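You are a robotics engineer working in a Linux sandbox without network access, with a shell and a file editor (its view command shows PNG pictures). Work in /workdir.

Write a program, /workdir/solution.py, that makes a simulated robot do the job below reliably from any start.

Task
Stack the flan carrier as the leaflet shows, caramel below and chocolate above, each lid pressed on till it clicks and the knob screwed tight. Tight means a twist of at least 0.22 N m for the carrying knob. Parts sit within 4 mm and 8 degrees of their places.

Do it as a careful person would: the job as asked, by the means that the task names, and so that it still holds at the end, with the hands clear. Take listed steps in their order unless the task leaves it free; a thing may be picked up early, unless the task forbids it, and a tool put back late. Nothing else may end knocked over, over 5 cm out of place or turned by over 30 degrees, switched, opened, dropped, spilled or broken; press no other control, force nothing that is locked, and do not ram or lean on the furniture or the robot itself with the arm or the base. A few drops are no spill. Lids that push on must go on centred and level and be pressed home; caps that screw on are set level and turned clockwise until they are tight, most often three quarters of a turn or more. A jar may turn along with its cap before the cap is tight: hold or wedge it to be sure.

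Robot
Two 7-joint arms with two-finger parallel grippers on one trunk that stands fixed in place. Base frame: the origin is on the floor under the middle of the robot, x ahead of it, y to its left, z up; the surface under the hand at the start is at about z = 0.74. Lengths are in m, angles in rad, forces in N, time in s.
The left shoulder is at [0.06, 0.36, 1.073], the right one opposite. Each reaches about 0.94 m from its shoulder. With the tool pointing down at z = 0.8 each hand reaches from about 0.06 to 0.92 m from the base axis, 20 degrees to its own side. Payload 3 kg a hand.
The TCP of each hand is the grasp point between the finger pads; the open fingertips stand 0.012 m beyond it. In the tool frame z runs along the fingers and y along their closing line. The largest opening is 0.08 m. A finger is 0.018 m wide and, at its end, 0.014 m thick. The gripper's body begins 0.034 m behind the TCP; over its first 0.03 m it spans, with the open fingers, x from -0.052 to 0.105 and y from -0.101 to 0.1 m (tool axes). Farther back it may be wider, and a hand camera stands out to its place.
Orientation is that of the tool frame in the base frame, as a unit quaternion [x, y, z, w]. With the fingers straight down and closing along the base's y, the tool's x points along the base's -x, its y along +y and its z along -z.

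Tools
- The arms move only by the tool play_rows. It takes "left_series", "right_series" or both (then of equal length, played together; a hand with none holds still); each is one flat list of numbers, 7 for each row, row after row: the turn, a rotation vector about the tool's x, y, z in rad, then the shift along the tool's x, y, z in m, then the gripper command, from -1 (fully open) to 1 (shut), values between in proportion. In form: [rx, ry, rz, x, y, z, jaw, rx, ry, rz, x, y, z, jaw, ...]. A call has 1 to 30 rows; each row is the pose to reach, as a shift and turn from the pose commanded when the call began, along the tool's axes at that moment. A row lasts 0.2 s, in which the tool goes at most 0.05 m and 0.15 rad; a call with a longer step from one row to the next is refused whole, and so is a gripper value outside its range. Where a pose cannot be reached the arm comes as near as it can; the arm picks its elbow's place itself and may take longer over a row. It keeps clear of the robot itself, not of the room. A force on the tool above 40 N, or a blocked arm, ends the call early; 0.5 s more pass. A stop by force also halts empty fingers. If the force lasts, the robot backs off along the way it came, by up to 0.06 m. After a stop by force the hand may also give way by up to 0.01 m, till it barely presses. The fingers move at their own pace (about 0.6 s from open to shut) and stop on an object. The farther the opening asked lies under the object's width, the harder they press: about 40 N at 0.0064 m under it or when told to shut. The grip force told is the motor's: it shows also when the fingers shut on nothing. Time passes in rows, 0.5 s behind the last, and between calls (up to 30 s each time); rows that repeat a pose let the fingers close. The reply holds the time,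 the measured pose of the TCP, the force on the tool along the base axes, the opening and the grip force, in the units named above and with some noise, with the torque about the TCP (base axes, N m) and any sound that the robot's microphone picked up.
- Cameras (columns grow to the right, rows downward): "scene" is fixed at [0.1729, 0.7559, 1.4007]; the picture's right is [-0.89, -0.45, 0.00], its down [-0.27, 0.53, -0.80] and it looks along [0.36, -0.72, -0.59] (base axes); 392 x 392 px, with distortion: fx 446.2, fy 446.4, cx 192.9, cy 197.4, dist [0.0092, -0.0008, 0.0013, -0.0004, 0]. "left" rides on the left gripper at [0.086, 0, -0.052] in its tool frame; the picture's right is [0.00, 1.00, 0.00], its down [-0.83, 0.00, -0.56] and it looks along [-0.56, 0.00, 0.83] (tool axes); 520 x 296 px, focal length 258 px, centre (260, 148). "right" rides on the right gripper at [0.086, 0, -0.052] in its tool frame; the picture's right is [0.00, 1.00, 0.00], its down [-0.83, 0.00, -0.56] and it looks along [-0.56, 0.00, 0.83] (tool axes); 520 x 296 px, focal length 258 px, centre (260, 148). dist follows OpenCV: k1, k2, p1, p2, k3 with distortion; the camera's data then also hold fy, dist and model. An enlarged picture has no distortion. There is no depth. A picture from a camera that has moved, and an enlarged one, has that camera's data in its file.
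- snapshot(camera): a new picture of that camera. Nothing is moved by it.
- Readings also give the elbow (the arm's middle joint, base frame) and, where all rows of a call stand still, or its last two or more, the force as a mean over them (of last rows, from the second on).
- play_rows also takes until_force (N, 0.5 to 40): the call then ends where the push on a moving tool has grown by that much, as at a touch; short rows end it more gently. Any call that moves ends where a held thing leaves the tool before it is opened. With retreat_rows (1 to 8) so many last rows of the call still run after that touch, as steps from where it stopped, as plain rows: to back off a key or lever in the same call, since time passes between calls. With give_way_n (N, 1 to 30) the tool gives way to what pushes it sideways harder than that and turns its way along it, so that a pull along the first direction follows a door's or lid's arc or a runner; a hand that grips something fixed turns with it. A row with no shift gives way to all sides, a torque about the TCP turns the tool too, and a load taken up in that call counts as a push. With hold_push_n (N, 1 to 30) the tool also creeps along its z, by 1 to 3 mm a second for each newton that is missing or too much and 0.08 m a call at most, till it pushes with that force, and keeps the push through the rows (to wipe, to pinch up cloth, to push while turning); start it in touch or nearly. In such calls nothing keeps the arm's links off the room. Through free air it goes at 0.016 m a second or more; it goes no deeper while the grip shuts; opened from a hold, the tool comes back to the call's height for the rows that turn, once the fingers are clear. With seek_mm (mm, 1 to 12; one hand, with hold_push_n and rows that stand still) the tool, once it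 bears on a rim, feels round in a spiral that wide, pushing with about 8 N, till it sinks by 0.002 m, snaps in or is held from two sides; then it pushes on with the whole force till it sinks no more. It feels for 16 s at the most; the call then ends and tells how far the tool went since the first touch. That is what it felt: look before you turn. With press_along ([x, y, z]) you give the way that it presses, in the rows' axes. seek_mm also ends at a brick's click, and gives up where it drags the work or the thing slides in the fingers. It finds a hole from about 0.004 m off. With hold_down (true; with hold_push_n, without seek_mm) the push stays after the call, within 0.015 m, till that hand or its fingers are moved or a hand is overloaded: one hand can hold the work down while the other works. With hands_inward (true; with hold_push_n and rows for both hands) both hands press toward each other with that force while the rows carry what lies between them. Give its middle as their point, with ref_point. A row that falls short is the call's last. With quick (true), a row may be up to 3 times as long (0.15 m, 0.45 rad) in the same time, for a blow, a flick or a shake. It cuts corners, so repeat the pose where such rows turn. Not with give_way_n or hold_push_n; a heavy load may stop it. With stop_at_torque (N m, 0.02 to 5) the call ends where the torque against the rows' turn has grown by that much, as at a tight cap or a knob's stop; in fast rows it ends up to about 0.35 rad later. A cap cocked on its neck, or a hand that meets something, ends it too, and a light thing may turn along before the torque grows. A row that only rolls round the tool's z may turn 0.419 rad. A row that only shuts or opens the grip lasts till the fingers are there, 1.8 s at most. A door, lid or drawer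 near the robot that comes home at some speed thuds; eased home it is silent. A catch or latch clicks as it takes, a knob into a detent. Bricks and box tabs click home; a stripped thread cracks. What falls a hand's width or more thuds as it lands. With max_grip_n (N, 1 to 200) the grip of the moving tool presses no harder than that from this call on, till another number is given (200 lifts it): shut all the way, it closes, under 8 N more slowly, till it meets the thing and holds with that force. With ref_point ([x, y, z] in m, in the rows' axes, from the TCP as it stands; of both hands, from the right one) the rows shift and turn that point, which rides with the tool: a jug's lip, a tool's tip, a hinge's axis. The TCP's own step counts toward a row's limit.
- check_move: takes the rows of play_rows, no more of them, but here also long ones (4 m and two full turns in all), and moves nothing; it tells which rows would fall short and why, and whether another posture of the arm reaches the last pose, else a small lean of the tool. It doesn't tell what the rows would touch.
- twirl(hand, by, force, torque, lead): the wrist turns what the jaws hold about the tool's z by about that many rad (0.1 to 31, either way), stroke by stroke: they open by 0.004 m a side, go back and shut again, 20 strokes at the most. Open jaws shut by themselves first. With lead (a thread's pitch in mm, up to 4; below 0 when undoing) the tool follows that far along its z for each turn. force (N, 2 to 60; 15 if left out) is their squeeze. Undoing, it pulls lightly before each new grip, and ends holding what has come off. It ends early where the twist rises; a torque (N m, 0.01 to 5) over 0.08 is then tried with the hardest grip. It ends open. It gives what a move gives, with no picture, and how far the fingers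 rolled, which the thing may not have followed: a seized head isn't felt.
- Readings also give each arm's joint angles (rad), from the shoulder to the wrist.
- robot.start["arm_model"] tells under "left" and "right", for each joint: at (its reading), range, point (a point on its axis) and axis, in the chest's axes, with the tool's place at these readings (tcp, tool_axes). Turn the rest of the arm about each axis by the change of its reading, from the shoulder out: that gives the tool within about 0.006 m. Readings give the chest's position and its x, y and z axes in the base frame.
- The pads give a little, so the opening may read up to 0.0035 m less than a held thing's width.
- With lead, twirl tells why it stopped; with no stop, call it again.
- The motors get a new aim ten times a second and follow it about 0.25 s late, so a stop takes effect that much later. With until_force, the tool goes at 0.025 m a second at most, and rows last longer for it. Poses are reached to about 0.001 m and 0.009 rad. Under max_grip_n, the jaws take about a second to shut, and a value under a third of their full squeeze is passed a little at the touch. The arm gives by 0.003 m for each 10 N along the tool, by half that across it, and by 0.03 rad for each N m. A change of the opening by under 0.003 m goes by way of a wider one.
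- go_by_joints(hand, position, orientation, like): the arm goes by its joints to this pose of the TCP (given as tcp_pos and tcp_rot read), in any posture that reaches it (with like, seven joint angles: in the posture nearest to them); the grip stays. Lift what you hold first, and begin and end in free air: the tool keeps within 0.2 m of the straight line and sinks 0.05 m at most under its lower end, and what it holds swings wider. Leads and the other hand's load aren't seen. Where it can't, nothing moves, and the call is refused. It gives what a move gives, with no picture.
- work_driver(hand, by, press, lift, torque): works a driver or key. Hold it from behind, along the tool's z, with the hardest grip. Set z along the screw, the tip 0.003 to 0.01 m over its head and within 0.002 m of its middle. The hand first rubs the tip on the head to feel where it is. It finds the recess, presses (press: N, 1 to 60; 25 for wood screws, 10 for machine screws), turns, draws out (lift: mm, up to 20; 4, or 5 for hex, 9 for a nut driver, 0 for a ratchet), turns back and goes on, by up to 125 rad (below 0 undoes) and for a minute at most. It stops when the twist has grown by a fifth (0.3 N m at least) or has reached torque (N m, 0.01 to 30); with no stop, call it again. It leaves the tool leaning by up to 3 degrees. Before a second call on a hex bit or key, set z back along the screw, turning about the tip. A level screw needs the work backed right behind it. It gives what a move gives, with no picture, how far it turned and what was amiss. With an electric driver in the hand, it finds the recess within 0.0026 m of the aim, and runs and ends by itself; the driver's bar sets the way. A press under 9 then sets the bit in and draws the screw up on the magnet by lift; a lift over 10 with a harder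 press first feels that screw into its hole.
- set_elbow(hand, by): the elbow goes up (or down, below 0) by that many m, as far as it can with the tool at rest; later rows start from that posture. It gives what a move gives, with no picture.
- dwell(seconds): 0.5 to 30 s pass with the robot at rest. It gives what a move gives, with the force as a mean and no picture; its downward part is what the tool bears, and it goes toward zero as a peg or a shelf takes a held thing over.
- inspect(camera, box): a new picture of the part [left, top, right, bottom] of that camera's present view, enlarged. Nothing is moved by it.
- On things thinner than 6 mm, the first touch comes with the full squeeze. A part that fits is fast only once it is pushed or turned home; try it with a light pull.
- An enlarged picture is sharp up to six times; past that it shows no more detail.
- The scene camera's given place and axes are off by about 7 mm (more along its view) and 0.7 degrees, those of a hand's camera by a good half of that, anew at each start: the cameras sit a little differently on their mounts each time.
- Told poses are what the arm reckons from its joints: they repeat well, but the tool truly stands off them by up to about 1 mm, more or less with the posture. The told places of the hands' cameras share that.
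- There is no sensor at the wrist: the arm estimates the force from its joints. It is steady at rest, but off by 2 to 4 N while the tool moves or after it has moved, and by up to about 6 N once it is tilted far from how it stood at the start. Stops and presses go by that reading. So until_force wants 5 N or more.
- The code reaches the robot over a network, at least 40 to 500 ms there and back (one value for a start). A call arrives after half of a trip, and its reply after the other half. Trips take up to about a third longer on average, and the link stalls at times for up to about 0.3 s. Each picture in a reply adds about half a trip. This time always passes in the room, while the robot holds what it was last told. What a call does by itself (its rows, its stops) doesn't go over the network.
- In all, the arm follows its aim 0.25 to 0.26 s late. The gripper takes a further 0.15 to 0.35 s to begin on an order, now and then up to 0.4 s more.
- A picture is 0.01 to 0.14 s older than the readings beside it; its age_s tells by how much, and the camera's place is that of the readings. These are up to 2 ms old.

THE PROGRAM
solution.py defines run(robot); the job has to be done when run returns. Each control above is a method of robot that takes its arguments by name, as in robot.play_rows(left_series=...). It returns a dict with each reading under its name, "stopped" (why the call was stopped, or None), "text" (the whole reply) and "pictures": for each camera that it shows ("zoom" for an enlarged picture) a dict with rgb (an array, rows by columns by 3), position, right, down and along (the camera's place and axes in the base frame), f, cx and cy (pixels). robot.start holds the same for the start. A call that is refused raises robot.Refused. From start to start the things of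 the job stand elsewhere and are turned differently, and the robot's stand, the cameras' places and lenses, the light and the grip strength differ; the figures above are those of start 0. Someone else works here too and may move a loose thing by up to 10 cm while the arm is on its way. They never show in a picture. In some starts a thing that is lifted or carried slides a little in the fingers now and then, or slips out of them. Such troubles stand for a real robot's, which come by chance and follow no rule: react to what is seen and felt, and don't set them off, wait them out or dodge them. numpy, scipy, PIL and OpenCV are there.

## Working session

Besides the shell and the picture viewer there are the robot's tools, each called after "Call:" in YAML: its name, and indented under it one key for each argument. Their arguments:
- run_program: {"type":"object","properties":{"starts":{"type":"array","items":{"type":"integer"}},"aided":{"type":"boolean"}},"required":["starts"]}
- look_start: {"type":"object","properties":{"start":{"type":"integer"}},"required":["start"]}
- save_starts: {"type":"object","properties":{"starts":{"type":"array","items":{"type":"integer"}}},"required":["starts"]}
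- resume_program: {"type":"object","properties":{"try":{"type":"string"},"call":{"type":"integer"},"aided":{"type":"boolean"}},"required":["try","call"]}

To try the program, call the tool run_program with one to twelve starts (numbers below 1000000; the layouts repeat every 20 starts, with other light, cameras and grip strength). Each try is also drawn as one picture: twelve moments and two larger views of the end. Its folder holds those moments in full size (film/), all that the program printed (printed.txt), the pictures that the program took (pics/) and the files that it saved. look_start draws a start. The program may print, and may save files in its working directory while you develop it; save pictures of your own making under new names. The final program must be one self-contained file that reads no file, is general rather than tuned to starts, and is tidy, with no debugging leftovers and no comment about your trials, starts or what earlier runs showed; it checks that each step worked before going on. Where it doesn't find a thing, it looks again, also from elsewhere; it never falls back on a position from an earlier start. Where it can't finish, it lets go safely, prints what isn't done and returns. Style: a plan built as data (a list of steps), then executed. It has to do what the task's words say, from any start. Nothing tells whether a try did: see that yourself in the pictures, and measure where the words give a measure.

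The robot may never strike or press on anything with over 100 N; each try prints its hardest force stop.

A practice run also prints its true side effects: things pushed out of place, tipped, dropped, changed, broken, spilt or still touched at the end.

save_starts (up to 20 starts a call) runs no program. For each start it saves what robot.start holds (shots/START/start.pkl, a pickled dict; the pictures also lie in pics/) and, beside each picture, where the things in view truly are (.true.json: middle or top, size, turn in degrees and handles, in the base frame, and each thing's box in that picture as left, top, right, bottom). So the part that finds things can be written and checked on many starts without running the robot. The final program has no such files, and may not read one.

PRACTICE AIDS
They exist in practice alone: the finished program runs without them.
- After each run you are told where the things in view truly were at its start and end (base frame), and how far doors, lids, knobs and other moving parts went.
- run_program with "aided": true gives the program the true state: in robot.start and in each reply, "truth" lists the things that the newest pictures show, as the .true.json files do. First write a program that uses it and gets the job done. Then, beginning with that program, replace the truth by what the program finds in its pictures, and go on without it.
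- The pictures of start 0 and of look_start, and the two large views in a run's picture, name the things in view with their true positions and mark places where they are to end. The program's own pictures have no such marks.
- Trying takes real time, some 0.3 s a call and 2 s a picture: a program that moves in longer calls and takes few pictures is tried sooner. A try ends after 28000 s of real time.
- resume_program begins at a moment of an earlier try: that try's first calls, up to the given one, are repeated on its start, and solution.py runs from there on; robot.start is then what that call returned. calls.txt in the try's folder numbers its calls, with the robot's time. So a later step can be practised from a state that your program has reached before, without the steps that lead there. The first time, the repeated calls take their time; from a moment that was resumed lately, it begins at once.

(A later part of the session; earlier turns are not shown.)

```bash
cd /workdir; ls; ls runs | tail -15; wc -l src/*.py; cat dev/build.py; grep -E "DROP|LANDED|INPLACE|SKIPPED|TROUBLE" runs/025_*/log.txt | cut -c1-330
```

```text
dev
exp
pics
runs
shots
solution.py
src
start0
024_start35
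024_start36
024_start38
025_start40
025_start41
025_start42
025_start44
025_start46
025_start47
025_start48
025_start54
025_start56
025_start57
025_start58
025_start59
  137 src/a_head.py
  446 src/b_vision.py
  214 src/c_arm.py
  354 src/d_scene.py
  387 src/e_job.py
 1538 total
import sys,glob,re
final='final' in sys.argv
text='\n'.join(open(f).read().rstrip('\n')+'\n\n' for f in sorted(glob.glob('/workdir/src/*.py'))).rstrip('\n')+'\n'
if final:
    text=''.join(l for l in text.splitlines(True) if not l.rstrip().endswith('#D'))
    text=re.sub(r'traced\((self\.robot\.\w+\([^()]*\))\)',r'\1',text)
else: text+=open('/workdir/dev/debug.py').read()
open('/workdir/solution.py','w').write(text); compile(text,'solution.py','exec'); print(len(text.splitlines()),'lines')
runs/025_start40/log.txt:[74 162 297] DROP travel 11 15 rack
runs/025_start40/log.txt:[77 169 308] TROUBLE the rack slipped out of the fingers
runs/025_start40/log.txt:[81 177 320] LANDED rack@0.5912,0.0793,0.9011 s0.69 y0.3 base [0.591, 0.08, 0.74] [1] [3.1424, 3.1424] [('cup rack', (0.532, 0.071, 0.765), 16)]
runs/025_start40/log.txt:[120 259 439] DROP travel 12 21 caramel cup
runs/025_start40/log.txt:[123 267 450] TROUBLE the caramel cup slipped out of the fingers
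runs/025_start40/log.txt:[127 274 460] LANDED caramel cup@0.5922,0.1190,0.9332 s1.00 base [0.5895, 0.0813, 0.74] [2] [1.048, 3.1424] [('cup rack', (0.531, 0.073, 0.77), 13), ('caramel flan cup', (0.52, 0.211, 0.76), 180)]
runs/025_start40/log.txt:[232 443 710] TROUBLE the caramel cup would not go on
runs/025_start40/log.txt:[290 518 854] TROUBLE the caramel cup would not go on
runs/025_start40/log.txt:[350 595 1023] TROUBLE the caramel cup would not go on
runs/025_start40/log.txt:[350 595 1023] SKIPPED
runs/025_start41/log.txt:[165 329 557] DROP travel 17 21 yellow lid
runs/025_start41/log.txt:[168 338 568] TROUBLE the yellow lid slipped out of the fingers
runs/025_start41/log.txt:[172 345 577] LANDED yellow lid@0.5856,0.1616,0.8403 s1.00 base [0.5649, 0.1176, 0.74] [5] [1.1465, 3.1388] [('flan lid', (0.593, 0.167, 0.801), 11)]
runs/025_start41/log.txt:[184 370 606] INPLACE
runs/025_start41/log.txt:[277 542 891] DROP descent 5 16 chocolate cup
runs/025_start41/log.txt:[281 549 904] TROUBLE the chocolate cup slipped out of the fingers
runs/025_start41/log.txt:[285 556 918] LANDED chocolate cup@0.5779,0.1623,0.8292 s1.00 T(5.9,-1.7,19.2)tilt3 base [0.5641, 0.1161, 0.74] [10] [1.2849, 1.2782] [('chocolate flan cup', (0.572, 0.164, 0.832), 3)]
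runs/025_start41/log.txt:[287 559 924] INPLACE
runs/025_start41/log.txt:[300 586 972] DROP hover 0 13 chocolate cup
runs/025_start41/log.txt:[303 591 1000] TROUBLE the chocolate cup slipped out of the fingers
runs/025_start41/log.txt:[307 598 1051] LANDED chocolate cup@0.5212,0.0973,0.8964 s0.86 base [0.5632, 0.1184, 0.74] [11] [1.2849, 1.4459] [('chocolate flan cup', (0.576, 0.164, 0.835), 3), ('chocolate flan cup', (0.521, 0.102, 0.833), 2), ('chocolate flan cup', (0.556, 0.163, 0.835), 1), ('chocolate flan cup', (0.532, 0.083, 0.8
runs/025_start41/log.txt:[309 601 1070] INPLACE
runs/025_start41/log.txt:[379 724 1394] DROP travel 10 17 red lid
runs/025_start41/log.txt:[382 731 1403] TROUBLE the red lid slipped out of the fingers
runs/025_start41/log.txt:[388 744 1420] LANDED red lid@0.6283,0.0891,0.9157 s0.87 base [0.5643, 0.1154, 0.74] [14] [1.2849, -1.921] [('flan lid', (0.6, 0.083, 0.797), 0), ('flan lid', (0.579, 0.162, 0.799), 0)]
runs/025_start41/log.txt:[419 810 1555] DROP descent 5 10 red lid
runs/025_start41/log.txt:[440 846 1626] DROP descent 0 13 washer
runs/025_start41/log.txt:[443 851 1633] TROUBLE the washer slipped out of the fingers
runs/025_start41/log.txt:[449 864 1654] LANDED washer@0.5651,0.1175,0.8813 s0.58 base [0.565, 0.1175, 0.74] [16] [1.2849, 0.3715] [('thick washer', (0.566, 0.116, 0.856), 0)]
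runs/025_start41/log.txt:[451 867 1659] INPLACE
runs/025_start41/log.txt:[457 879 1680] DROP travel 3 14 knob
runs/025_start41/log.txt:[460 885 1688] TROUBLE the knob slipped out of the fingers
runs/025_start41/log.txt:[466 898 1709] LANDED knob@0.5056,-0.0625,0.9199 s0.91 base [0.565, 0.117, 0.74] [17] [1.2849, 0.3703] []
runs/025_start42/log.txt:[52 124 224] DROP travel 4 19 short spacer
runs/025_start42/log.txt:[55 131 232] TROUBLE the short spacer slipped out of the fingers
runs/025_start42/log.txt:[59 138 242] LANDED short spacer@0.5441,-0.0383,0.9230 s1.00 base [0.6404, 0.1813, 0.74] [0] [3.134, 3.134] [('short spacer', (0.536, -0.063, 0.75), 0)]
runs/025_start42/log.txt:[59 138 242] SKIPPED
runs/025_start42/log.txt:[69 161 268] DROP travel 6 16 knob
runs/025_start42/log.txt:[78 180 292] LANDED knob@0.5885,0.0771,0.9200 s0.94 base [0.6404, 0.1813, 0.74] [0] [3.134, 3.134] []
runs/025_start42/log.txt:[87 197 314] DROP travel 6 17 long spacer
runs/025_start42/log.txt:[96 219 343] LANDED long spacer@0.5681,-0.0015,0.9340 s1.00 base [0.6404, 0.1813, 0.74] [0] [3.134, 3.134] [('long spacer', (0.547, -0.01, 0.749), 90)]
runs/025_start42/log.txt:[106 238 371] DROP travel 9 16 washer
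runs/025_start42/log.txt:[113 252 393] LANDED washer@0.6342,0.1456,0.9257 s0.84 base [0.6404, 0.1813, 0.74] [0] [3.134, 3.134] [('long spacer', (0.547, -0.01, 0.749), 90), ('thick washer', (0.62, 0.077, 0.744), 0)]
runs/025_start42/log.txt:[123 275 421] DROP travel 5 12 red lid
runs/025_start42/log.txt:[132 295 443] LANDED red lid@0.6057,0.1706,0.9171 s0.98 base [0.6404, 0.1813, 0.74] [0] [3.134, 3.134] [('long spacer', (0.547, -0.01, 0.749), 90), ('flan lid', (0.557, 0.156, 0.757), 11)]
runs/025_start42/log.txt:[140 311 462] DROP travel 5 12 chocolate cup
runs/025_start42/log.txt:[149 330 485] LANDED chocolate cup@0.6360,0.2163,0.9323 s1.00 base [0.6404, 0.1813, 0.74] [0] [3.134, 3.134] [('long spacer', (0.547, -0.01, 0.749), 90), ('chocolate flan cup', (0.621, 0.352, 0.76), 180), ('flan lid', (0.557, 0.156, 0.757), 11)]
runs/025_start42/log.txt:[156 345 504] DROP travel 12 16 rack
runs/025_start42/log.txt:[165 367 530] LANDED rack@0.6393,0.1807,0.9011 s0.60 y21.4 base [0.6404, 0.1813, 0.74] [0] [3.134, 3.134] [('cup rack', (0.617, 0.064, 0.751), 180), ('long spacer', (0.545, -0.011, 0.749), 90), ('chocolate flan cup', (0.621, 0.352, 0.76), 180), ('flan lid', (0.557, 0.156, 0.757), 11)]
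runs/025_start44/log.txt:[108 222 408] DROP descent 9 17 caramel cup
runs/025_start44/log.txt:[119 242 445] TROUBLE the caramel cup slid in the fingers
runs/025_start44/log.txt:[159 322 558] DROP travel 6 20 caramel cup
runs/025_start44/log.txt:[162 329 565] TROUBLE the caramel cup slipped out of the fingers
runs/025_start44/log.txt:[168 342 580] LANDED caramel cup@0.6208,0.0289,0.9328 s0.89 base [0.7045, 0.0306, 0.74] [4] [1.0543, 3.1145] [('caramel flan cup', (0.6, 0.038, 0.76), 0), ('caramel flan cup', (0.655, 0.03, 0.771), 3)]
runs/025_start44/log.txt:[196 400 650] DROP travel 9 20 yellow lid
runs/025_start44/log.txt:[199 407 658] TROUBLE the yellow lid slipped out of the fingers
runs/025_start44/log.txt:[203 414 667] LANDED yellow lid@0.6700,-0.0018,0.9170 s0.97 base [0.7042, 0.0319, 0.74] [5] [1.0784, 3.1145] [('flan lid', (0.647, -0.028, 0.757), 12)]
runs/025_start44/log.txt:[235 483 762] DROP travel 9 18 yellow lid
runs/025_start44/log.txt:[238 490 772] TROUBLE the yellow lid slipped out of the fingers
runs/025_start44/log.txt:[244 503 790] LANDED yellow lid@0.6928,-0.0342,0.9166 s0.93 base [0.7039, 0.0321, 0.74] [6] [1.0724, 3.1145] [('flan lid', (0.714, -0.073, 0.756), 9), ('flan lid', (0.647, -0.028, 0.757), 12)]
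runs/025_start44/log.txt:[294 648 1029] TROUBLE no yellow lid could be gripped
runs/025_start44/log.txt:[348 795 1220] TROUBLE no yellow lid could be gripped
runs/025_start44/log.txt:[348 795 1220] SKIPPED
runs/025_start44/log.txt:[401 936 1393] TROUBLE no yellow lid could be gripped
runs/025_start44/log.txt:[455 1071 1590] TROUBLE no yellow lid could be gripped
runs/025_start44/log.txt:[507 1207 1759] TROUBLE no yellow lid could be gripped
runs/025_start44/log.txt:[507 1207 1759] SKIPPED
runs/025_start44/log.txt:[538 1271 1833] DROP hover 0 5 rack
runs/025_start44/log.txt:[541 1276 1839] TROUBLE the rack slipped out of the fingers
runs/025_start44/log.txt:[547 1290 1855] LANDED rack@0.7060,0.0308,0.9013 s0.88 y1.4 base [0.7041, 0.0318, 0.74] [7] [1.0726, 3.1145] [('cup rack', (0.71, 0.042, 0.779), 0), ('cup rack', (0.71, 0.021, 0.841), 0), ('flan lid', (0.714, -0.074, 0.756), 9), ('flan lid', (0.645, -0.046, 0.756), 9)]
runs/025_start44/log.txt:[549 1294 1859] INPLACE
runs/025_start44/log.txt:[593 1372 1978] DROP hover 0 13 chocolate cup
runs/025_start44/log.txt:[596 1378 1997] TROUBLE the chocolate cup slipped out of the fingers
runs/025_start44/log.txt:[600 1385 2030] LANDED chocolate cup@0.7306,-0.0078,0.8964 s0.85 base [0.7041, 0.0317, 0.74] [9] [1.0726, -3.0966] [('chocolate flan cup', (0.728, -0.01, 0.835), 4), ('chocolate flan cup', (0.656, 0.031, 0.833), 3), ('flan lid', (0.714, -0.074, 0.756), 9), ('flan lid', (0.644, -0.046, 0.756), 9), ('choco
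runs/025_start44/log.txt:[602 1388 2043] INPLACE
runs/025_start44/log.txt:[623 1434 2245] TROUBLE the base could not be measured
runs/025_start44/log.txt:[683 1553 2443] DROP travel 11 20 red lid
runs/025_start44/log.txt:[686 1560 2451] TROUBLE the red lid slipped out of the fingers
runs/025_start44/log.txt:[690 1567 2459] LANDED red lid@0.6823,0.0033,0.9176 s1.00 base [0.7064, 0.0356, 0.74] [12] [1.0726, -1.0994] [('flan lid', (0.714, -0.074, 0.756), 9), ('flan lid', (0.718, 0.08, 0.798), 0), ('flan lid', (0.64, -0.051, 0.751), 0), ('flan lid', (0.726, -0.007, 0.859), 0)]
runs/025_start44/log.txt:[756 1705 2625] TROUBLE not found
runs/025_start44/log.txt:[756 1705 2625] SKIPPED
runs/025_start44/log.txt:[765 1722 2645] DROP travel 3 17 washer
runs/025_start44/log.txt:[768 1728 2652] TROUBLE the washer slipped out of the fingers
runs/025_start44/log.txt:[774 1741 2670] LANDED washer@0.4742,-0.1831,0.9250 s0.85 base [0.7062, 0.0357, 0.74] [13] [1.0726, -1.1735] [('thick washer', (0.443, -0.213, 0.744), 0), ('flan lid', (0.737, -0.054, 0.754), 145)]
runs/025_start44/log.txt:[821 1827 2804] DROP hover 0 5 knob
runs/025_start44/log.txt:[824 1832 2810] TROUBLE the knob slipped out of the fingers
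runs/025_start44/log.txt:[830 1846 2827] LANDED knob@0.7063,0.0358,0.9013 s0.79 base [0.7062, 0.0352, 0.74] [14] [1.0726, -1.1726] [('flan lid', (0.737, -0.054, 0.754), 145)]
runs/025_start44/log.txt:[830 1846 2827] SKIPPED
runs/025_start46/log.txt:[86 203 361] DROP travel 12 17 caramel cup
runs/025_start46/log.txt:[89 212 375] TROUBLE the caramel cup slipped out of the fingers
runs/025_start46/log.txt:[93 220 386] LANDED caramel cup@0.5637,0.1202,0.8372 s0.85 base [0.5398, 0.079, 0.74] [2] [1.0445, 3.1374] [('caramel flan cup', (0.587, 0.085, 0.77), 3)]
runs/025_start46/log.txt:[95 223 391] INPLACE
runs/025_start46/log.txt:[108 258 435] DROP descent 0 16 caramel cup
runs/025_start46/log.txt:[111 264 452] TROUBLE the caramel cup slipped out of the fingers
runs/025_start46/log.txt:[115 272 470] LANDED caramel cup@0.5097,0.1186,0.7766 s0.89 base [0.5376, 0.0798, 0.74] [3] [0.0965, 3.1374] [('caramel flan cup', (0.493, 0.095, 0.772), 0), ('caramel flan cup', (0.575, 0.109, 0.772), 0)]
runs/025_start46/log.txt:[117 276 475] INPLACE
runs/025_start46/log.txt:[127 304 507] TROUBLE the caramel cup slipped out of the fingers
runs/025_start46/log.txt:[133 319 528] LANDED caramel cup@0.5786,0.0370,0.9330 s0.90 base [0.5365, 0.0781, 0.74] [4] [0.7041, 3.1374] [('caramel flan cup', (0.672, 0.046, 0.76), 0), ('caramel flan cup', (0.575, 0.109, 0.772), 0)]
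runs/025_start46/log.txt:[143 343 557] DROP hover 0 14 caramel cup
runs/025_start46/log.txt:[146 350 564] TROUBLE the caramel cup slipped out of the fingers
runs/025_start46/log.txt:[152 365 585] LANDED caramel cup@0.5444,0.0314,0.8372 s0.90 base [0.5383, 0.0779, 0.74] [4] [0.6948, 3.1374] [('caramel flan cup', (0.547, 0.032, 0.772), 0), ('caramel flan cup', (0.493, 0.094, 0.772), 0), ('caramel flan cup', (0.574, 0.109, 0.772), 0)]
runs/025_start46/log.txt:[154 368 589] INPLACE
runs/025_start46/log.txt:[165 394 613] DROP travel 15 19 yellow lid
runs/025_start46/log.txt:[168 403 622] TROUBLE the yellow lid slipped out of the fingers
runs/025_start46/log.txt:[172 411 632] LANDED yellow lid@0.5749,0.1089,0.8391 s0.93 base [0.5376, 0.0778, 0.74] [5] [0.7124, 3.1374] [('flan lid', (0.632, 0.178, 0.754), 145)]
runs/025_start46/log.txt:[256 643 950] TROUBLE not found
runs/025_start46/log.txt:[256 643 950] SKIPPED
runs/025_start46/log.txt:[281 702 1046] DROP travel 2 16 long spacer
runs/025_start46/log.txt:[284 709 1055] TROUBLE the long spacer slipped out of the fingers
runs/025_start46/log.txt:[292 727 1082] LANDED long spacer@0.6906,-0.1648,0.9342 s1.00 base [0.5364, 0.078, 0.74] [7] [-1.2801, 3.1374] [('long spacer', (0.692, -0.163, 0.76), 0), ('flan lid', (0.631, 0.177, 0.754), 145)]
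runs/025_start46/log.txt:[321 797 1191] DROP travel 7 17 rack
runs/025_start46/log.txt:[324 805 1200] TROUBLE the rack slipped out of the fingers
runs/025_start46/log.txt:[330 820 1216] LANDED rack@0.6133,0.2159,0.9205 s0.85 y-7.6 base [0.5367, 0.0777, 0.74] [8] [-1.2816, 3.1374] [('cup rack', (0.63, 0.281, 0.791), 0), ('flan lid', (0.631, 0.177, 0.754), 145)]
runs/025_start46/log.txt:[330 820 1216] SKIPPED
runs/025_start46/log.txt:[339 841 1239] DROP travel 9 16 knob
runs/025_start46/log.txt:[346 856 1256] LANDED knob@0.5121,0.0493,0.9199 s0.89 base [0.5367, 0.0777, 0.74] [8] [-1.2816, 3.1374] [('flan lid', (0.631, 0.177, 0.754), 145)]
runs/025_start46/log.txt:[352 871 1275] TROUBLE not found
runs/025_start46/log.txt:[362 893 1305] DROP travel 3 17 washer
runs/025_start46/log.txt:[371 914 1328] LANDED washer@0.3844,0.0823,0.9247 s1.00 base [0.5367, 0.0777, 0.74] [8] [-1.2816, 3.1374] [('thick washer', (0.376, 0.11, 0.744), 0), ('flan lid', (0.631, 0.177, 0.754), 145)]
runs/025_start46/log.txt:[378 931 1348] DROP travel 4 13 red lid
runs/025_start46/log.txt:[387 952 1368] LANDED red lid@0.6097,-0.0108,0.9178 s0.96 base [0.5367, 0.0777, 0.74] [8] [-1.2816, 3.1374] [('flan lid', (0.631, 0.177, 0.754), 145), ('flan lid', (0.552, 0.033, 0.797), 0), ('flan lid', (0.658, -0.069, 0.751), 0)]
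runs/025_start46/log.txt:[397 978 1392] DROP travel 2 13 chocolate cup
runs/025_start46/log.txt:[406 998 1413] LANDED chocolate cup@0.3895,0.1720,0.9332 s0.95 base [0.5367, 0.0777, 0.74] [8] [-1.2816, 3.1374] [('chocolate flan cup', (0.391, 0.153, 0.76), 0), ('flan lid', (0.631, 0.177, 0.754), 145)]
runs/025_start46/log.txt:[412 1012 1429] TROUBLE not found
runs/025_start47/log.txt:[55 115 207] DROP hover 0 5 short spacer
runs/025_start47/log.txt:[58 120 213] TROUBLE the short spacer slipped out of the fingers
runs/025_start47/log.txt:[64 133 232] LANDED short spacer@0.5422,0.1220,0.9016 s1.00 base [0.5398, 0.1194, 0.74] [0] [3.1324, 3.1324] [('short spacer', (0.7, 0.485, 0.749), 90)]
runs/025_start47/log.txt:[72 146 248] SKIPPED
< truncated lines 168-179 >
...] LANDED rack@0.5390,0.1198,0.9194 s0.81 y-36.3 base [0.5398, 0.1194, 0.74] [0] [3.1324, 3.1324] [('short spacer', (0.7, 0.485, 0.749), 90), ('cup rack', (0.51, 0.165, 0.799), 0)]
runs/025_start48/log.txt:[73 147 273] DROP hover 0 5 rack
runs/025_start48/log.txt:[76 152 278] TROUBLE the rack slipped out of the fingers
runs/025_start48/log.txt:[82 165 296] LANDED rack@0.5387,0.1323,0.9015 s0.86 y0.6 base [0.5384, 0.132, 0.74] [1] [3.1467, 3.1467] [('cup rack', (0.545, 0.119, 0.779), 0)]
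runs/025_start48/log.txt:[84 168 299] INPLACE
runs/025_start48/log.txt:[92 183 321] DROP travel 11 16 caramel cup
runs/025_start48/log.txt:[95 190 333] TROUBLE the caramel cup slipped out of the fingers
runs/025_start48/log.txt:[101 204 359] LANDED caramel cup@0.4924,0.1330,0.8364 s0.90 base [0.5392, 0.1318, 0.74] [2] [3.0984, 3.1467] [('caramel flan cup', (0.489, 0.132, 0.778), 22)]
runs/025_start48/log.txt:[103 207 364] INPLACE
runs/025_start48/log.txt:[119 241 413] DROP descent 1 16 caramel cup
runs/025_start48/log.txt:[123 247 427] TROUBLE the caramel cup slipped out of the fingers
runs/025_start48/log.txt:[127 254 454] LANDED caramel cup@0.5637,0.0900,0.7744 s0.87 base [0.5396, 0.1324, 0.74] [3] [3.1289, 3.1467] [('caramel flan cup', (0.545, 0.178, 0.772), 3), ('caramel flan cup', (0.499, 0.111, 0.772), 5), ('caramel flan cup', (0.54, 0.178, 0.771), 2), ('caramel flan cup', (0.503, 0.105, 0.771), 2)]
runs/025_start48/log.txt:[129 257 463] INPLACE
runs/025_start48/log.txt:[312 607 1071] DROP hover 0 10 red lid
runs/025_start48/log.txt:[315 613 1079] TROUBLE the red lid slipped out of the fingers
runs/025_start48/log.txt:[319 619 1090] LANDED red lid@0.5059,0.1670,0.9013 s0.98 base [0.5456, 0.1326, 0.74] [13] [2.396, 2.387] [('flan lid', (0.589, 0.145, 0.797), 0), ('flan lid', (0.534, 0.084, 0.798), 0), ('flan lid', (0.51, 0.164, 0.797), 0), ('flan lid', (0.503, 0.166, 0.863), 9)]
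runs/025_start48/log.txt:[321 622 1096] INPLACE
runs/025_start48/log.txt:[339 658 1155] TROUBLE the base could not be measured
runs/025_start48/log.txt:[349 676 1189] TROUBLE the base could not be measured
runs/025_start48/log.txt:[359 695 1219] TROUBLE the base could not be measured
runs/025_start48/log.txt:[359 695 1219] SKIPPED
runs/025_start54/log.txt:[51 107 181] DROP travel 6 18 short spacer
runs/025_start54/log.txt:[54 113 188] TROUBLE the short spacer slipped out of the fingers
runs/025_start54/log.txt:[60 126 210] LANDED short spacer@0.6084,0.0066,0.9205 s1.00 base [0.6407, 0.2293, 0.74] [0] [3.1373, 3.1373] [('short spacer', (0.599, -0.048, 0.758), 0)]
runs/025_start54/log.txt:[105 219 345] DROP descent 2 25 rack
runs/025_start54/log.txt:[109 225 354] TROUBLE the rack slipped out of the fingers
runs/025_start54/log.txt:[115 238 376] LANDED rack@0.6401,0.2292,0.8783 s0.90 y-0.2 base [0.6401, 0.2295, 0.74] [1] [3.1373, 3.1373] [('cup rack', (0.628, 0.23, 0.779), 0)]
runs/025_start54/log.txt:[117 241 382] INPLACE
runs/025_start54/log.txt:[124 254 401] DROP travel 4 14 caramel cup
runs/025_start54/log.txt:[127 259 407] TROUBLE the caramel cup slipped out of the fingers
runs/025_start54/log.txt:[133 272 424] LANDED caramel cup@0.5523,0.2383,0.9324 s1.00 base [0.6403, 0.2302, 0.74] [2] [3.1385, 3.1373] [('caramel flan cup', (0.518, 0.245, 0.76), 0)]
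runs/025_start54/log.txt:[159 324 504] DROP descent 7 17 caramel cup
runs/025_start54/log.txt:[169 343 537] TROUBLE the caramel cup slid in the fingers
runs/025_start54/log.txt:[246 494 745] DROP descent 2 10 yellow lid
runs/025_start54/log.txt:[257 514 775] TROUBLE the yellow lid slid in the fingers
runs/025_start54/log.txt:[388 758 1221] DROP travel 8 23 chocolate cup
runs/025_start54/log.txt:[391 764 1229] TROUBLE the chocolate cup slipped out of the fingers
runs/025_start54/log.txt:[397 778 1247] LANDED chocolate cup@0.6973,0.2499,0.9334 s1.00 base [0.6412, 0.2295, 0.74] [12] [0.9826, -1.1567] [('chocolate flan cup', (0.659, 0.188, 0.833), 3), ('chocolate flan cup', (0.796, 0.354, 0.76), 180), ('chocolate flan cup', (0.667, 0.27, 0.833), 3)]
runs/025_start54/log.txt:[397 778 1247] SKIPPED
runs/025_start54/log.txt:[437 850 1483] TROUBLE the base could not be measured
runs/025_start54/log.txt:[450 879 1660] TROUBLE the red lid did not click
runs/025_start54/log.txt:[471 915 1805] TROUBLE the red lid did not click
runs/025_start54/log.txt:[471 915 1805] SKIPPED
runs/025_start56/log.txt:[69 140 230] DROP travel 5 21 rack
runs/025_start56/log.txt:[72 146 238] TROUBLE the rack slipped out of the fingers
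runs/025_start56/log.txt:[78 159 255] LANDED rack@0.4294,0.3801,0.9206 s0.72 y-56.1 base [0.535, 0.1312, 0.74] [1] [3.1439, 3.1439] [('cup rack', (0.404, 0.415, 0.751), 0)]
runs/025_start56/log.txt:[199 383 629] DROP descent 5 11 yellow lid
runs/025_start56/log.txt:[215 415 672] DROP travel 3 14 yellow lid
runs/025_start56/log.txt:[218 421 678] TROUBLE the yellow lid slipped out of the fingers
runs/025_start56/log.txt:[224 434 693] LANDED yellow lid@0.6307,0.1188,0.9159 s0.94 base [0.536, 0.1327, 0.74] [7] [-0.9244, 3.1439] [('flan lid', (0.666, 0.114, 0.751), 0), ('flan lid', (0.554, 0.175, 0.797), 0), ('flan lid', (0.564, 0.094, 0.797), 0)]
runs/025_start56/log.txt:[318 622 1049] DROP hover 0 14 chocolate cup
runs/025_start56/log.txt:[321 628 1060] TROUBLE the chocolate cup slipped out of the fingers
runs/025_start56/log.txt:[327 641 1084] LANDED chocolate cup@0.5697,0.0986,0.8994 s0.75 base [0.5347, 0.1324, 0.74] [12] [-0.8279, 1.3359] [('chocolate flan cup', (0.549, 0.178, 0.834), 0), ('chocolate flan cup', (0.49, 0.119, 0.834), 0), ('chocolate flan cup', (0.568, 0.097, 0.834), 0)]
runs/025_start56/log.txt:[329 643 1089] INPLACE
runs/025_start56/log.txt:[362 714 1214] DROP descent 1 10 red lid
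runs/025_start56/log.txt:[373 734 1247] TROUBLE the red lid slid in the fingers
runs/025_start56/log.txt:[406 800 1363] DROP hover 0 10 red lid
runs/025_start56/log.txt:[409 806 1371] TROUBLE the red lid slipped out of the fingers
runs/025_start56/log.txt:[415 820 1387] LANDED red lid@0.5456,0.1770,0.9014 s0.85 base [0.536, 0.1328, 0.74] [15] [-0.8279, -2.8826] [('flan lid', (0.488, 0.126, 0.797), 0), ('flan lid', (0.554, 0.175, 0.797), 0), ('flan lid', (0.564, 0.095, 0.797), 0), ('flan lid', (0.569, 0.099, 0.859), 0)]
runs/025_start56/log.txt:[417 822 1391] INPLACE
runs/025_start56/log.txt:[430 852 1427] DROP descent 4 13 washer
runs/025_start56/log.txt:[434 858 1439] TROUBLE the washer slipped out of the fingers
runs/025_start56/log.txt:[440 871 1456] LANDED washer@0.5361,0.1321,0.8745 s1.00 base [0.5361, 0.1313, 0.74] [16] [-0.8279, -2.8815] [('thick washer', (0.536, 0.132, 0.856), 0)]
runs/025_start56/log.txt:[442 874 1460] INPLACE
runs/025_start56/log.txt:[455 900 1495] DROP hover 0 6 knob
runs/025_start56/log.txt:[458 906 1505] TROUBLE the knob slipped out of the fingers
runs/025_start56/log.txt:[464 919 1529] LANDED knob@0.5358,0.1279,0.9032 s0.91 base [0.5363, 0.1326, 0.74] [17] [-0.8279, -2.8857] []
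runs/025_start56/log.txt:[464 919 1529] SKIPPED
runs/025_start57/log.txt:[69 144 266] DROP travel 2 16 rack
runs/025_start57/log.txt:[72 149 272] TROUBLE the rack slipped out of the fingers
runs/025_start57/log.txt:[78 162 292] LANDED rack@0.5170,0.4188,0.9205 s0.67 y-14.3 base [0.6397, 0.1316, 0.74] [1] [3.1414, 3.1414] [('cup rack', (0.507, 0.42, 0.751), 0)]
runs/025_start57/log.txt:[102 207 370] DROP travel 4 17 caramel cup
runs/025_start57/log.txt:[105 212 376] TROUBLE the caramel cup slipped out of the fingers
runs/025_start57/log.txt:[111 225 394] LANDED caramel cup@0.5158,0.2311,0.9328 s0.88 base [0.6395, 0.1314, 0.74] [2] [1.052, 3.1414] [('caramel flan cup', (0.516, 0.227, 0.766), 77)]
runs/025_start57/log.txt:[143 285 479] DROP descent 9 17 caramel cup
runs/025_start57/log.txt:[154 305 516] TROUBLE the caramel cup slid in the fingers
runs/025_start57/log.txt:[178 346 574] TROUBLE not found
runs/025_start57/log.txt:[178 346 574] SKIPPED
runs/025_start57/log.txt:[188 362 590] DROP travel 4 18 yellow lid
runs/025_start57/log.txt:[191 368 597] TROUBLE the yellow lid slipped out of the fingers
runs/025_start57/log.txt:[197 381 611] LANDED yellow lid@0.5068,0.0483,0.9162 s0.98 base [0.6406, 0.131, 0.74] [4] [1.1356, 3.1414] [('caramel flan cup', (0.516, 0.227, 0.766), 77), ('flan lid', (0.465, 0.014, 0.751), 0)]
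runs/025_start57/log.txt:[286 546 1092] DROP descent 8 17 chocolate cup
runs/025_start57/log.txt:[290 553 1105] TROUBLE the chocolate cup slipped out of the fingers
runs/025_start57/log.txt:[294 560 1117] LANDED chocolate cup@0.6524,0.1763,0.8278 s1.00 T(14.4,-0.7,17.8)tilt3 base [0.6405, 0.1297, 0.74] [8] [-0.1325, 1.3106] [('caramel flan cup', (0.516, 0.227, 0.766), 77), ('chocolate flan cup', (0.638, 0.177, 0.832), 3)]
runs/025_start57/log.txt:[296 562 1121] INPLACE
runs/025_start57/log.txt:[349 669 1325] DROP descent 4 11 red lid
runs/025_start57/log.txt:[381 732 1414] DROP travel 7 15 red lid
runs/025_start57/log.txt:[384 739 1420] TROUBLE the red lid slipped out of the fingers
runs/025_start57/log.txt:[390 752 1439] LANDED red lid@0.6843,0.0638,0.9160 s0.98 base [0.6456, 0.1285, 0.74] [12] [-0.1325, -2.4364] [('caramel flan cup', (0.516, 0.227, 0.766), 77), ('flan lid', (0.599, 0.115, 0.797), 1)]
runs/025_start57/log.txt:[456 888 1672] DROP travel 13 19 washer
runs/025_start57/log.txt:[459 896 1684] TROUBLE the washer slipped out of the fingers
runs/025_start57/log.txt:[465 909 1705] LANDED washer@0.6470,0.1255,0.9257 s1.00 base [0.6451, 0.1268, 0.74] [14] [-0.1325, -2.4592] [('caramel flan cup', (0.516, 0.227, 0.766), 77)]
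runs/025_start57/log.txt:[536 1066 1908] TROUBLE the washer could not be brought within reach
runs/025_start57/log.txt:[595 1182 2075] TROUBLE the washer could not be brought within reach
runs/025_start57/log.txt:[595 1182 2075] SKIPPED
runs/025_start57/log.txt:[606 1202 2100] DROP hover 0 5 knob
runs/025_start57/log.txt:[609 1207 2106] TROUBLE the knob slipped out of the fingers
runs/025_start57/log.txt:[617 1222 2123] LANDED knob@0.6452,0.1259,0.9018 s0.94 base [0.6436, 0.1282, 0.74] [14] [-0.1325, -2.4589] [('caramel flan cup', (0.516, 0.227, 0.766), 77)]
runs/025_start57/log.txt:[617 1222 2123] SKIPPED
runs/025_start58/log.txt:[57 116 232] DROP descent 4 25 short spacer
runs/025_start58/log.txt:[61 123 239] TROUBLE the short spacer slipped out of the fingers
runs/025_start58/log.txt:[67 136 257] LANDED short spacer@0.5079,0.0745,0.8733 s0.90 base [0.5081, 0.0744, 0.74] [0] [3.1346, 3.1346] [('short spacer', (0.51, 0.076, 0.758), 0)]
runs/025_start58/log.txt:[69 138 260] INPLACE
runs/025_start58/log.txt:[145 273 474] DROP descent 4 16 caramel cup
runs/025_start58/log.txt:[149 279 484] TROUBLE the caramel cup slipped out of the fingers
runs/025_start58/log.txt:[159 297 507] LANDED caramel cup@0.5358,0.0347,0.7693 s0.74 T(4.8,1.7,17.3) base [0.5102, 0.075, 0.74] [4] [1.0871, 3.1346] [('caramel flan cup', (0.462, 0.076, 0.772), 0), ('caramel flan cup', (0.531, 0.033, 0.772), 0), ('caramel flan cup', (0.535, 0.115, 0.772), 0)]
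runs/025_start58/log.txt:[163 302 513] INPLACE
runs/025_start58/log.txt:[178 328 546] DROP travel 9 13 yellow lid
runs/025_start58/log.txt:[181 334 555] TROUBLE the yellow lid slipped out of the fingers
runs/025_start58/log.txt:[187 347 571] LANDED yellow lid@0.4629,0.0761,0.8402 s0.78 base [0.5103, 0.0749, 0.74] [5] [3.1123, 3.1346] [('flan lid', (0.465, 0.08, 0.8), 8)]
runs/025_start58/log.txt:[189 350 576] INPLACE
runs/025_start58/log.txt:[230 424 676] DROP travel 7 20 long spacer
runs/025_start58/log.txt:[233 430 684] TROUBLE the long spacer slipped out of the fingers
runs/025_start58/log.txt:[237 436 693] LANDED long spacer@0.4906,-0.1033,0.9327 s1.00 base [0.5084, 0.0741, 0.74] [8] [3.1094, 3.1346] [('long spacer', (0.488, -0.147, 0.76), 0)]
runs/025_start58/log.txt:[313 574 951] DROP hover 0 14 chocolate cup
runs/025_start58/log.txt:[316 579 978] TROUBLE the chocolate cup slipped out of the fingers
runs/025_start58/log.txt:[322 592 1069] LANDED chocolate cup@0.5403,0.1142,0.8989 s0.97 base [0.5082, 0.0738, 0.74] [11] [3.1208, -1.0842] [('chocolate flan cup', (0.552, 0.05, 0.836), 6), ('chocolate flan cup', (0.511, 0.124, 0.834), 1), ('chocolate flan cup', (0.555, 0.085, 0.834), 3), ('chocolate flan cup', (0.478, 0.111, 0.8
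runs/025_start58/log.txt:[324 595 1087] INPLACE
runs/025_start58/log.txt:[341 627 1263] TROUBLE the base could not be measured
runs/025_start58/log.txt:[353 646 1363] TROUBLE the base could not be measured
runs/025_start58/log.txt:[367 665 1463] TROUBLE the base could not be measured
runs/025_start58/log.txt:[367 665 1463] SKIPPED
runs/025_start59/log.txt:[77 169 302] DROP hover 0 5 rack
runs/025_start59/log.txt:[80 175 309] TROUBLE the rack slipped out of the fingers
runs/025_start59/log.txt:[84 183 321] LANDED rack@0.5865,0.0984,0.9011 s0.70 y-9.1 base [0.5854, 0.0971, 0.74] [1] [3.1407, 3.1407] [('cup rack', (0.575, 0.1, 0.779), 0)]
runs/025_start59/log.txt:[86 186 326] INPLACE
runs/025_start59/log.txt:[92 200 348] DROP travel 2 23 caramel cup
runs/025_start59/log.txt:[95 206 355] TROUBLE the caramel cup slipped out of the fingers
runs/025_start59/log.txt:[99 213 365] LANDED caramel cup@0.4331,0.2208,0.9333 s0.89 base [0.5861, 0.0973, 0.74] [2] [2.9502, 3.1407] [('caramel flan cup', (0.466, 0.217, 0.76), 0)]
runs/025_start59/log.txt:[126 267 443] DROP hover 0 13 caramel cup
runs/025_start59/log.txt:[129 272 457] TROUBLE the caramel cup slipped out of the fingers
runs/025_start59/log.txt:[135 287 506] LANDED caramel cup@0.6023,0.0523,0.8362 s0.85 base [0.5855, 0.097, 0.74] [3] [2.9666, 3.1407] [('caramel flan cup', (0.578, 0.143, 0.772), 1), ('caramel flan cup', (0.554, 0.066, 0.772), 2), ('caramel flan cup', (0.631, 0.115, 0.772), 1), ('caramel flan cup', (0.549, 0.126, 0.773), 4), ('ca
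runs/025_start59/log.txt:[137 290 516] INPLACE
runs/025_start59/log.txt:[167 364 737] TROUBLE the base could not be measured
runs/025_start59/log.txt:[175 385 770] TROUBLE the caramel cup slid in the fingers
runs/025_start59/log.txt:[353 754 1388] DROP travel 3 13 chocolate cup
runs/025_start59/log.txt:[356 761 1394] TROUBLE the chocolate cup slipped out of the fingers
runs/025_start59/log.txt:[362 775 1412] LANDED chocolate cup@0.5817,0.1958,0.9319 s0.70 base [0.593, 0.1036, 0.74] [12] [-0.7601, 1.4057] [('chocolate flan cup', (0.571, 0.225, 0.76), 0), ('chocolate flan cup', (0.602, 0.151, 0.833), 3)]
runs/025_start59/log.txt:[390 834 1512] DROP travel 11 17 red lid
runs/025_start59/log.txt:[393 842 1526] TROUBLE the red lid slipped out of the fingers
runs/025_start59/log.txt:[399 856 1546] LANDED red lid@0.5990,0.1512,0.9164 s0.96 base [0.593, 0.1048, 0.74] [13] [-0.7601, 1.4126] [('flan lid', (0.604, 0.15, 0.797), 0), ('flan lid', (0.548, 0.09, 0.797), 0), ('flan lid', (0.629, 0.071, 0.797), 0), ('flan lid', (0.604, 0.108, 0.878), 37)]
runs/025_start59/log.txt:[434 933 1717] TROUBLE the red lid did not click
runs/025_start59/log.txt:[498 1022 1982] TROUBLE the red lid would not go on
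runs/025_start59/log.txt:[498 1022 1982] SKIPPED
```

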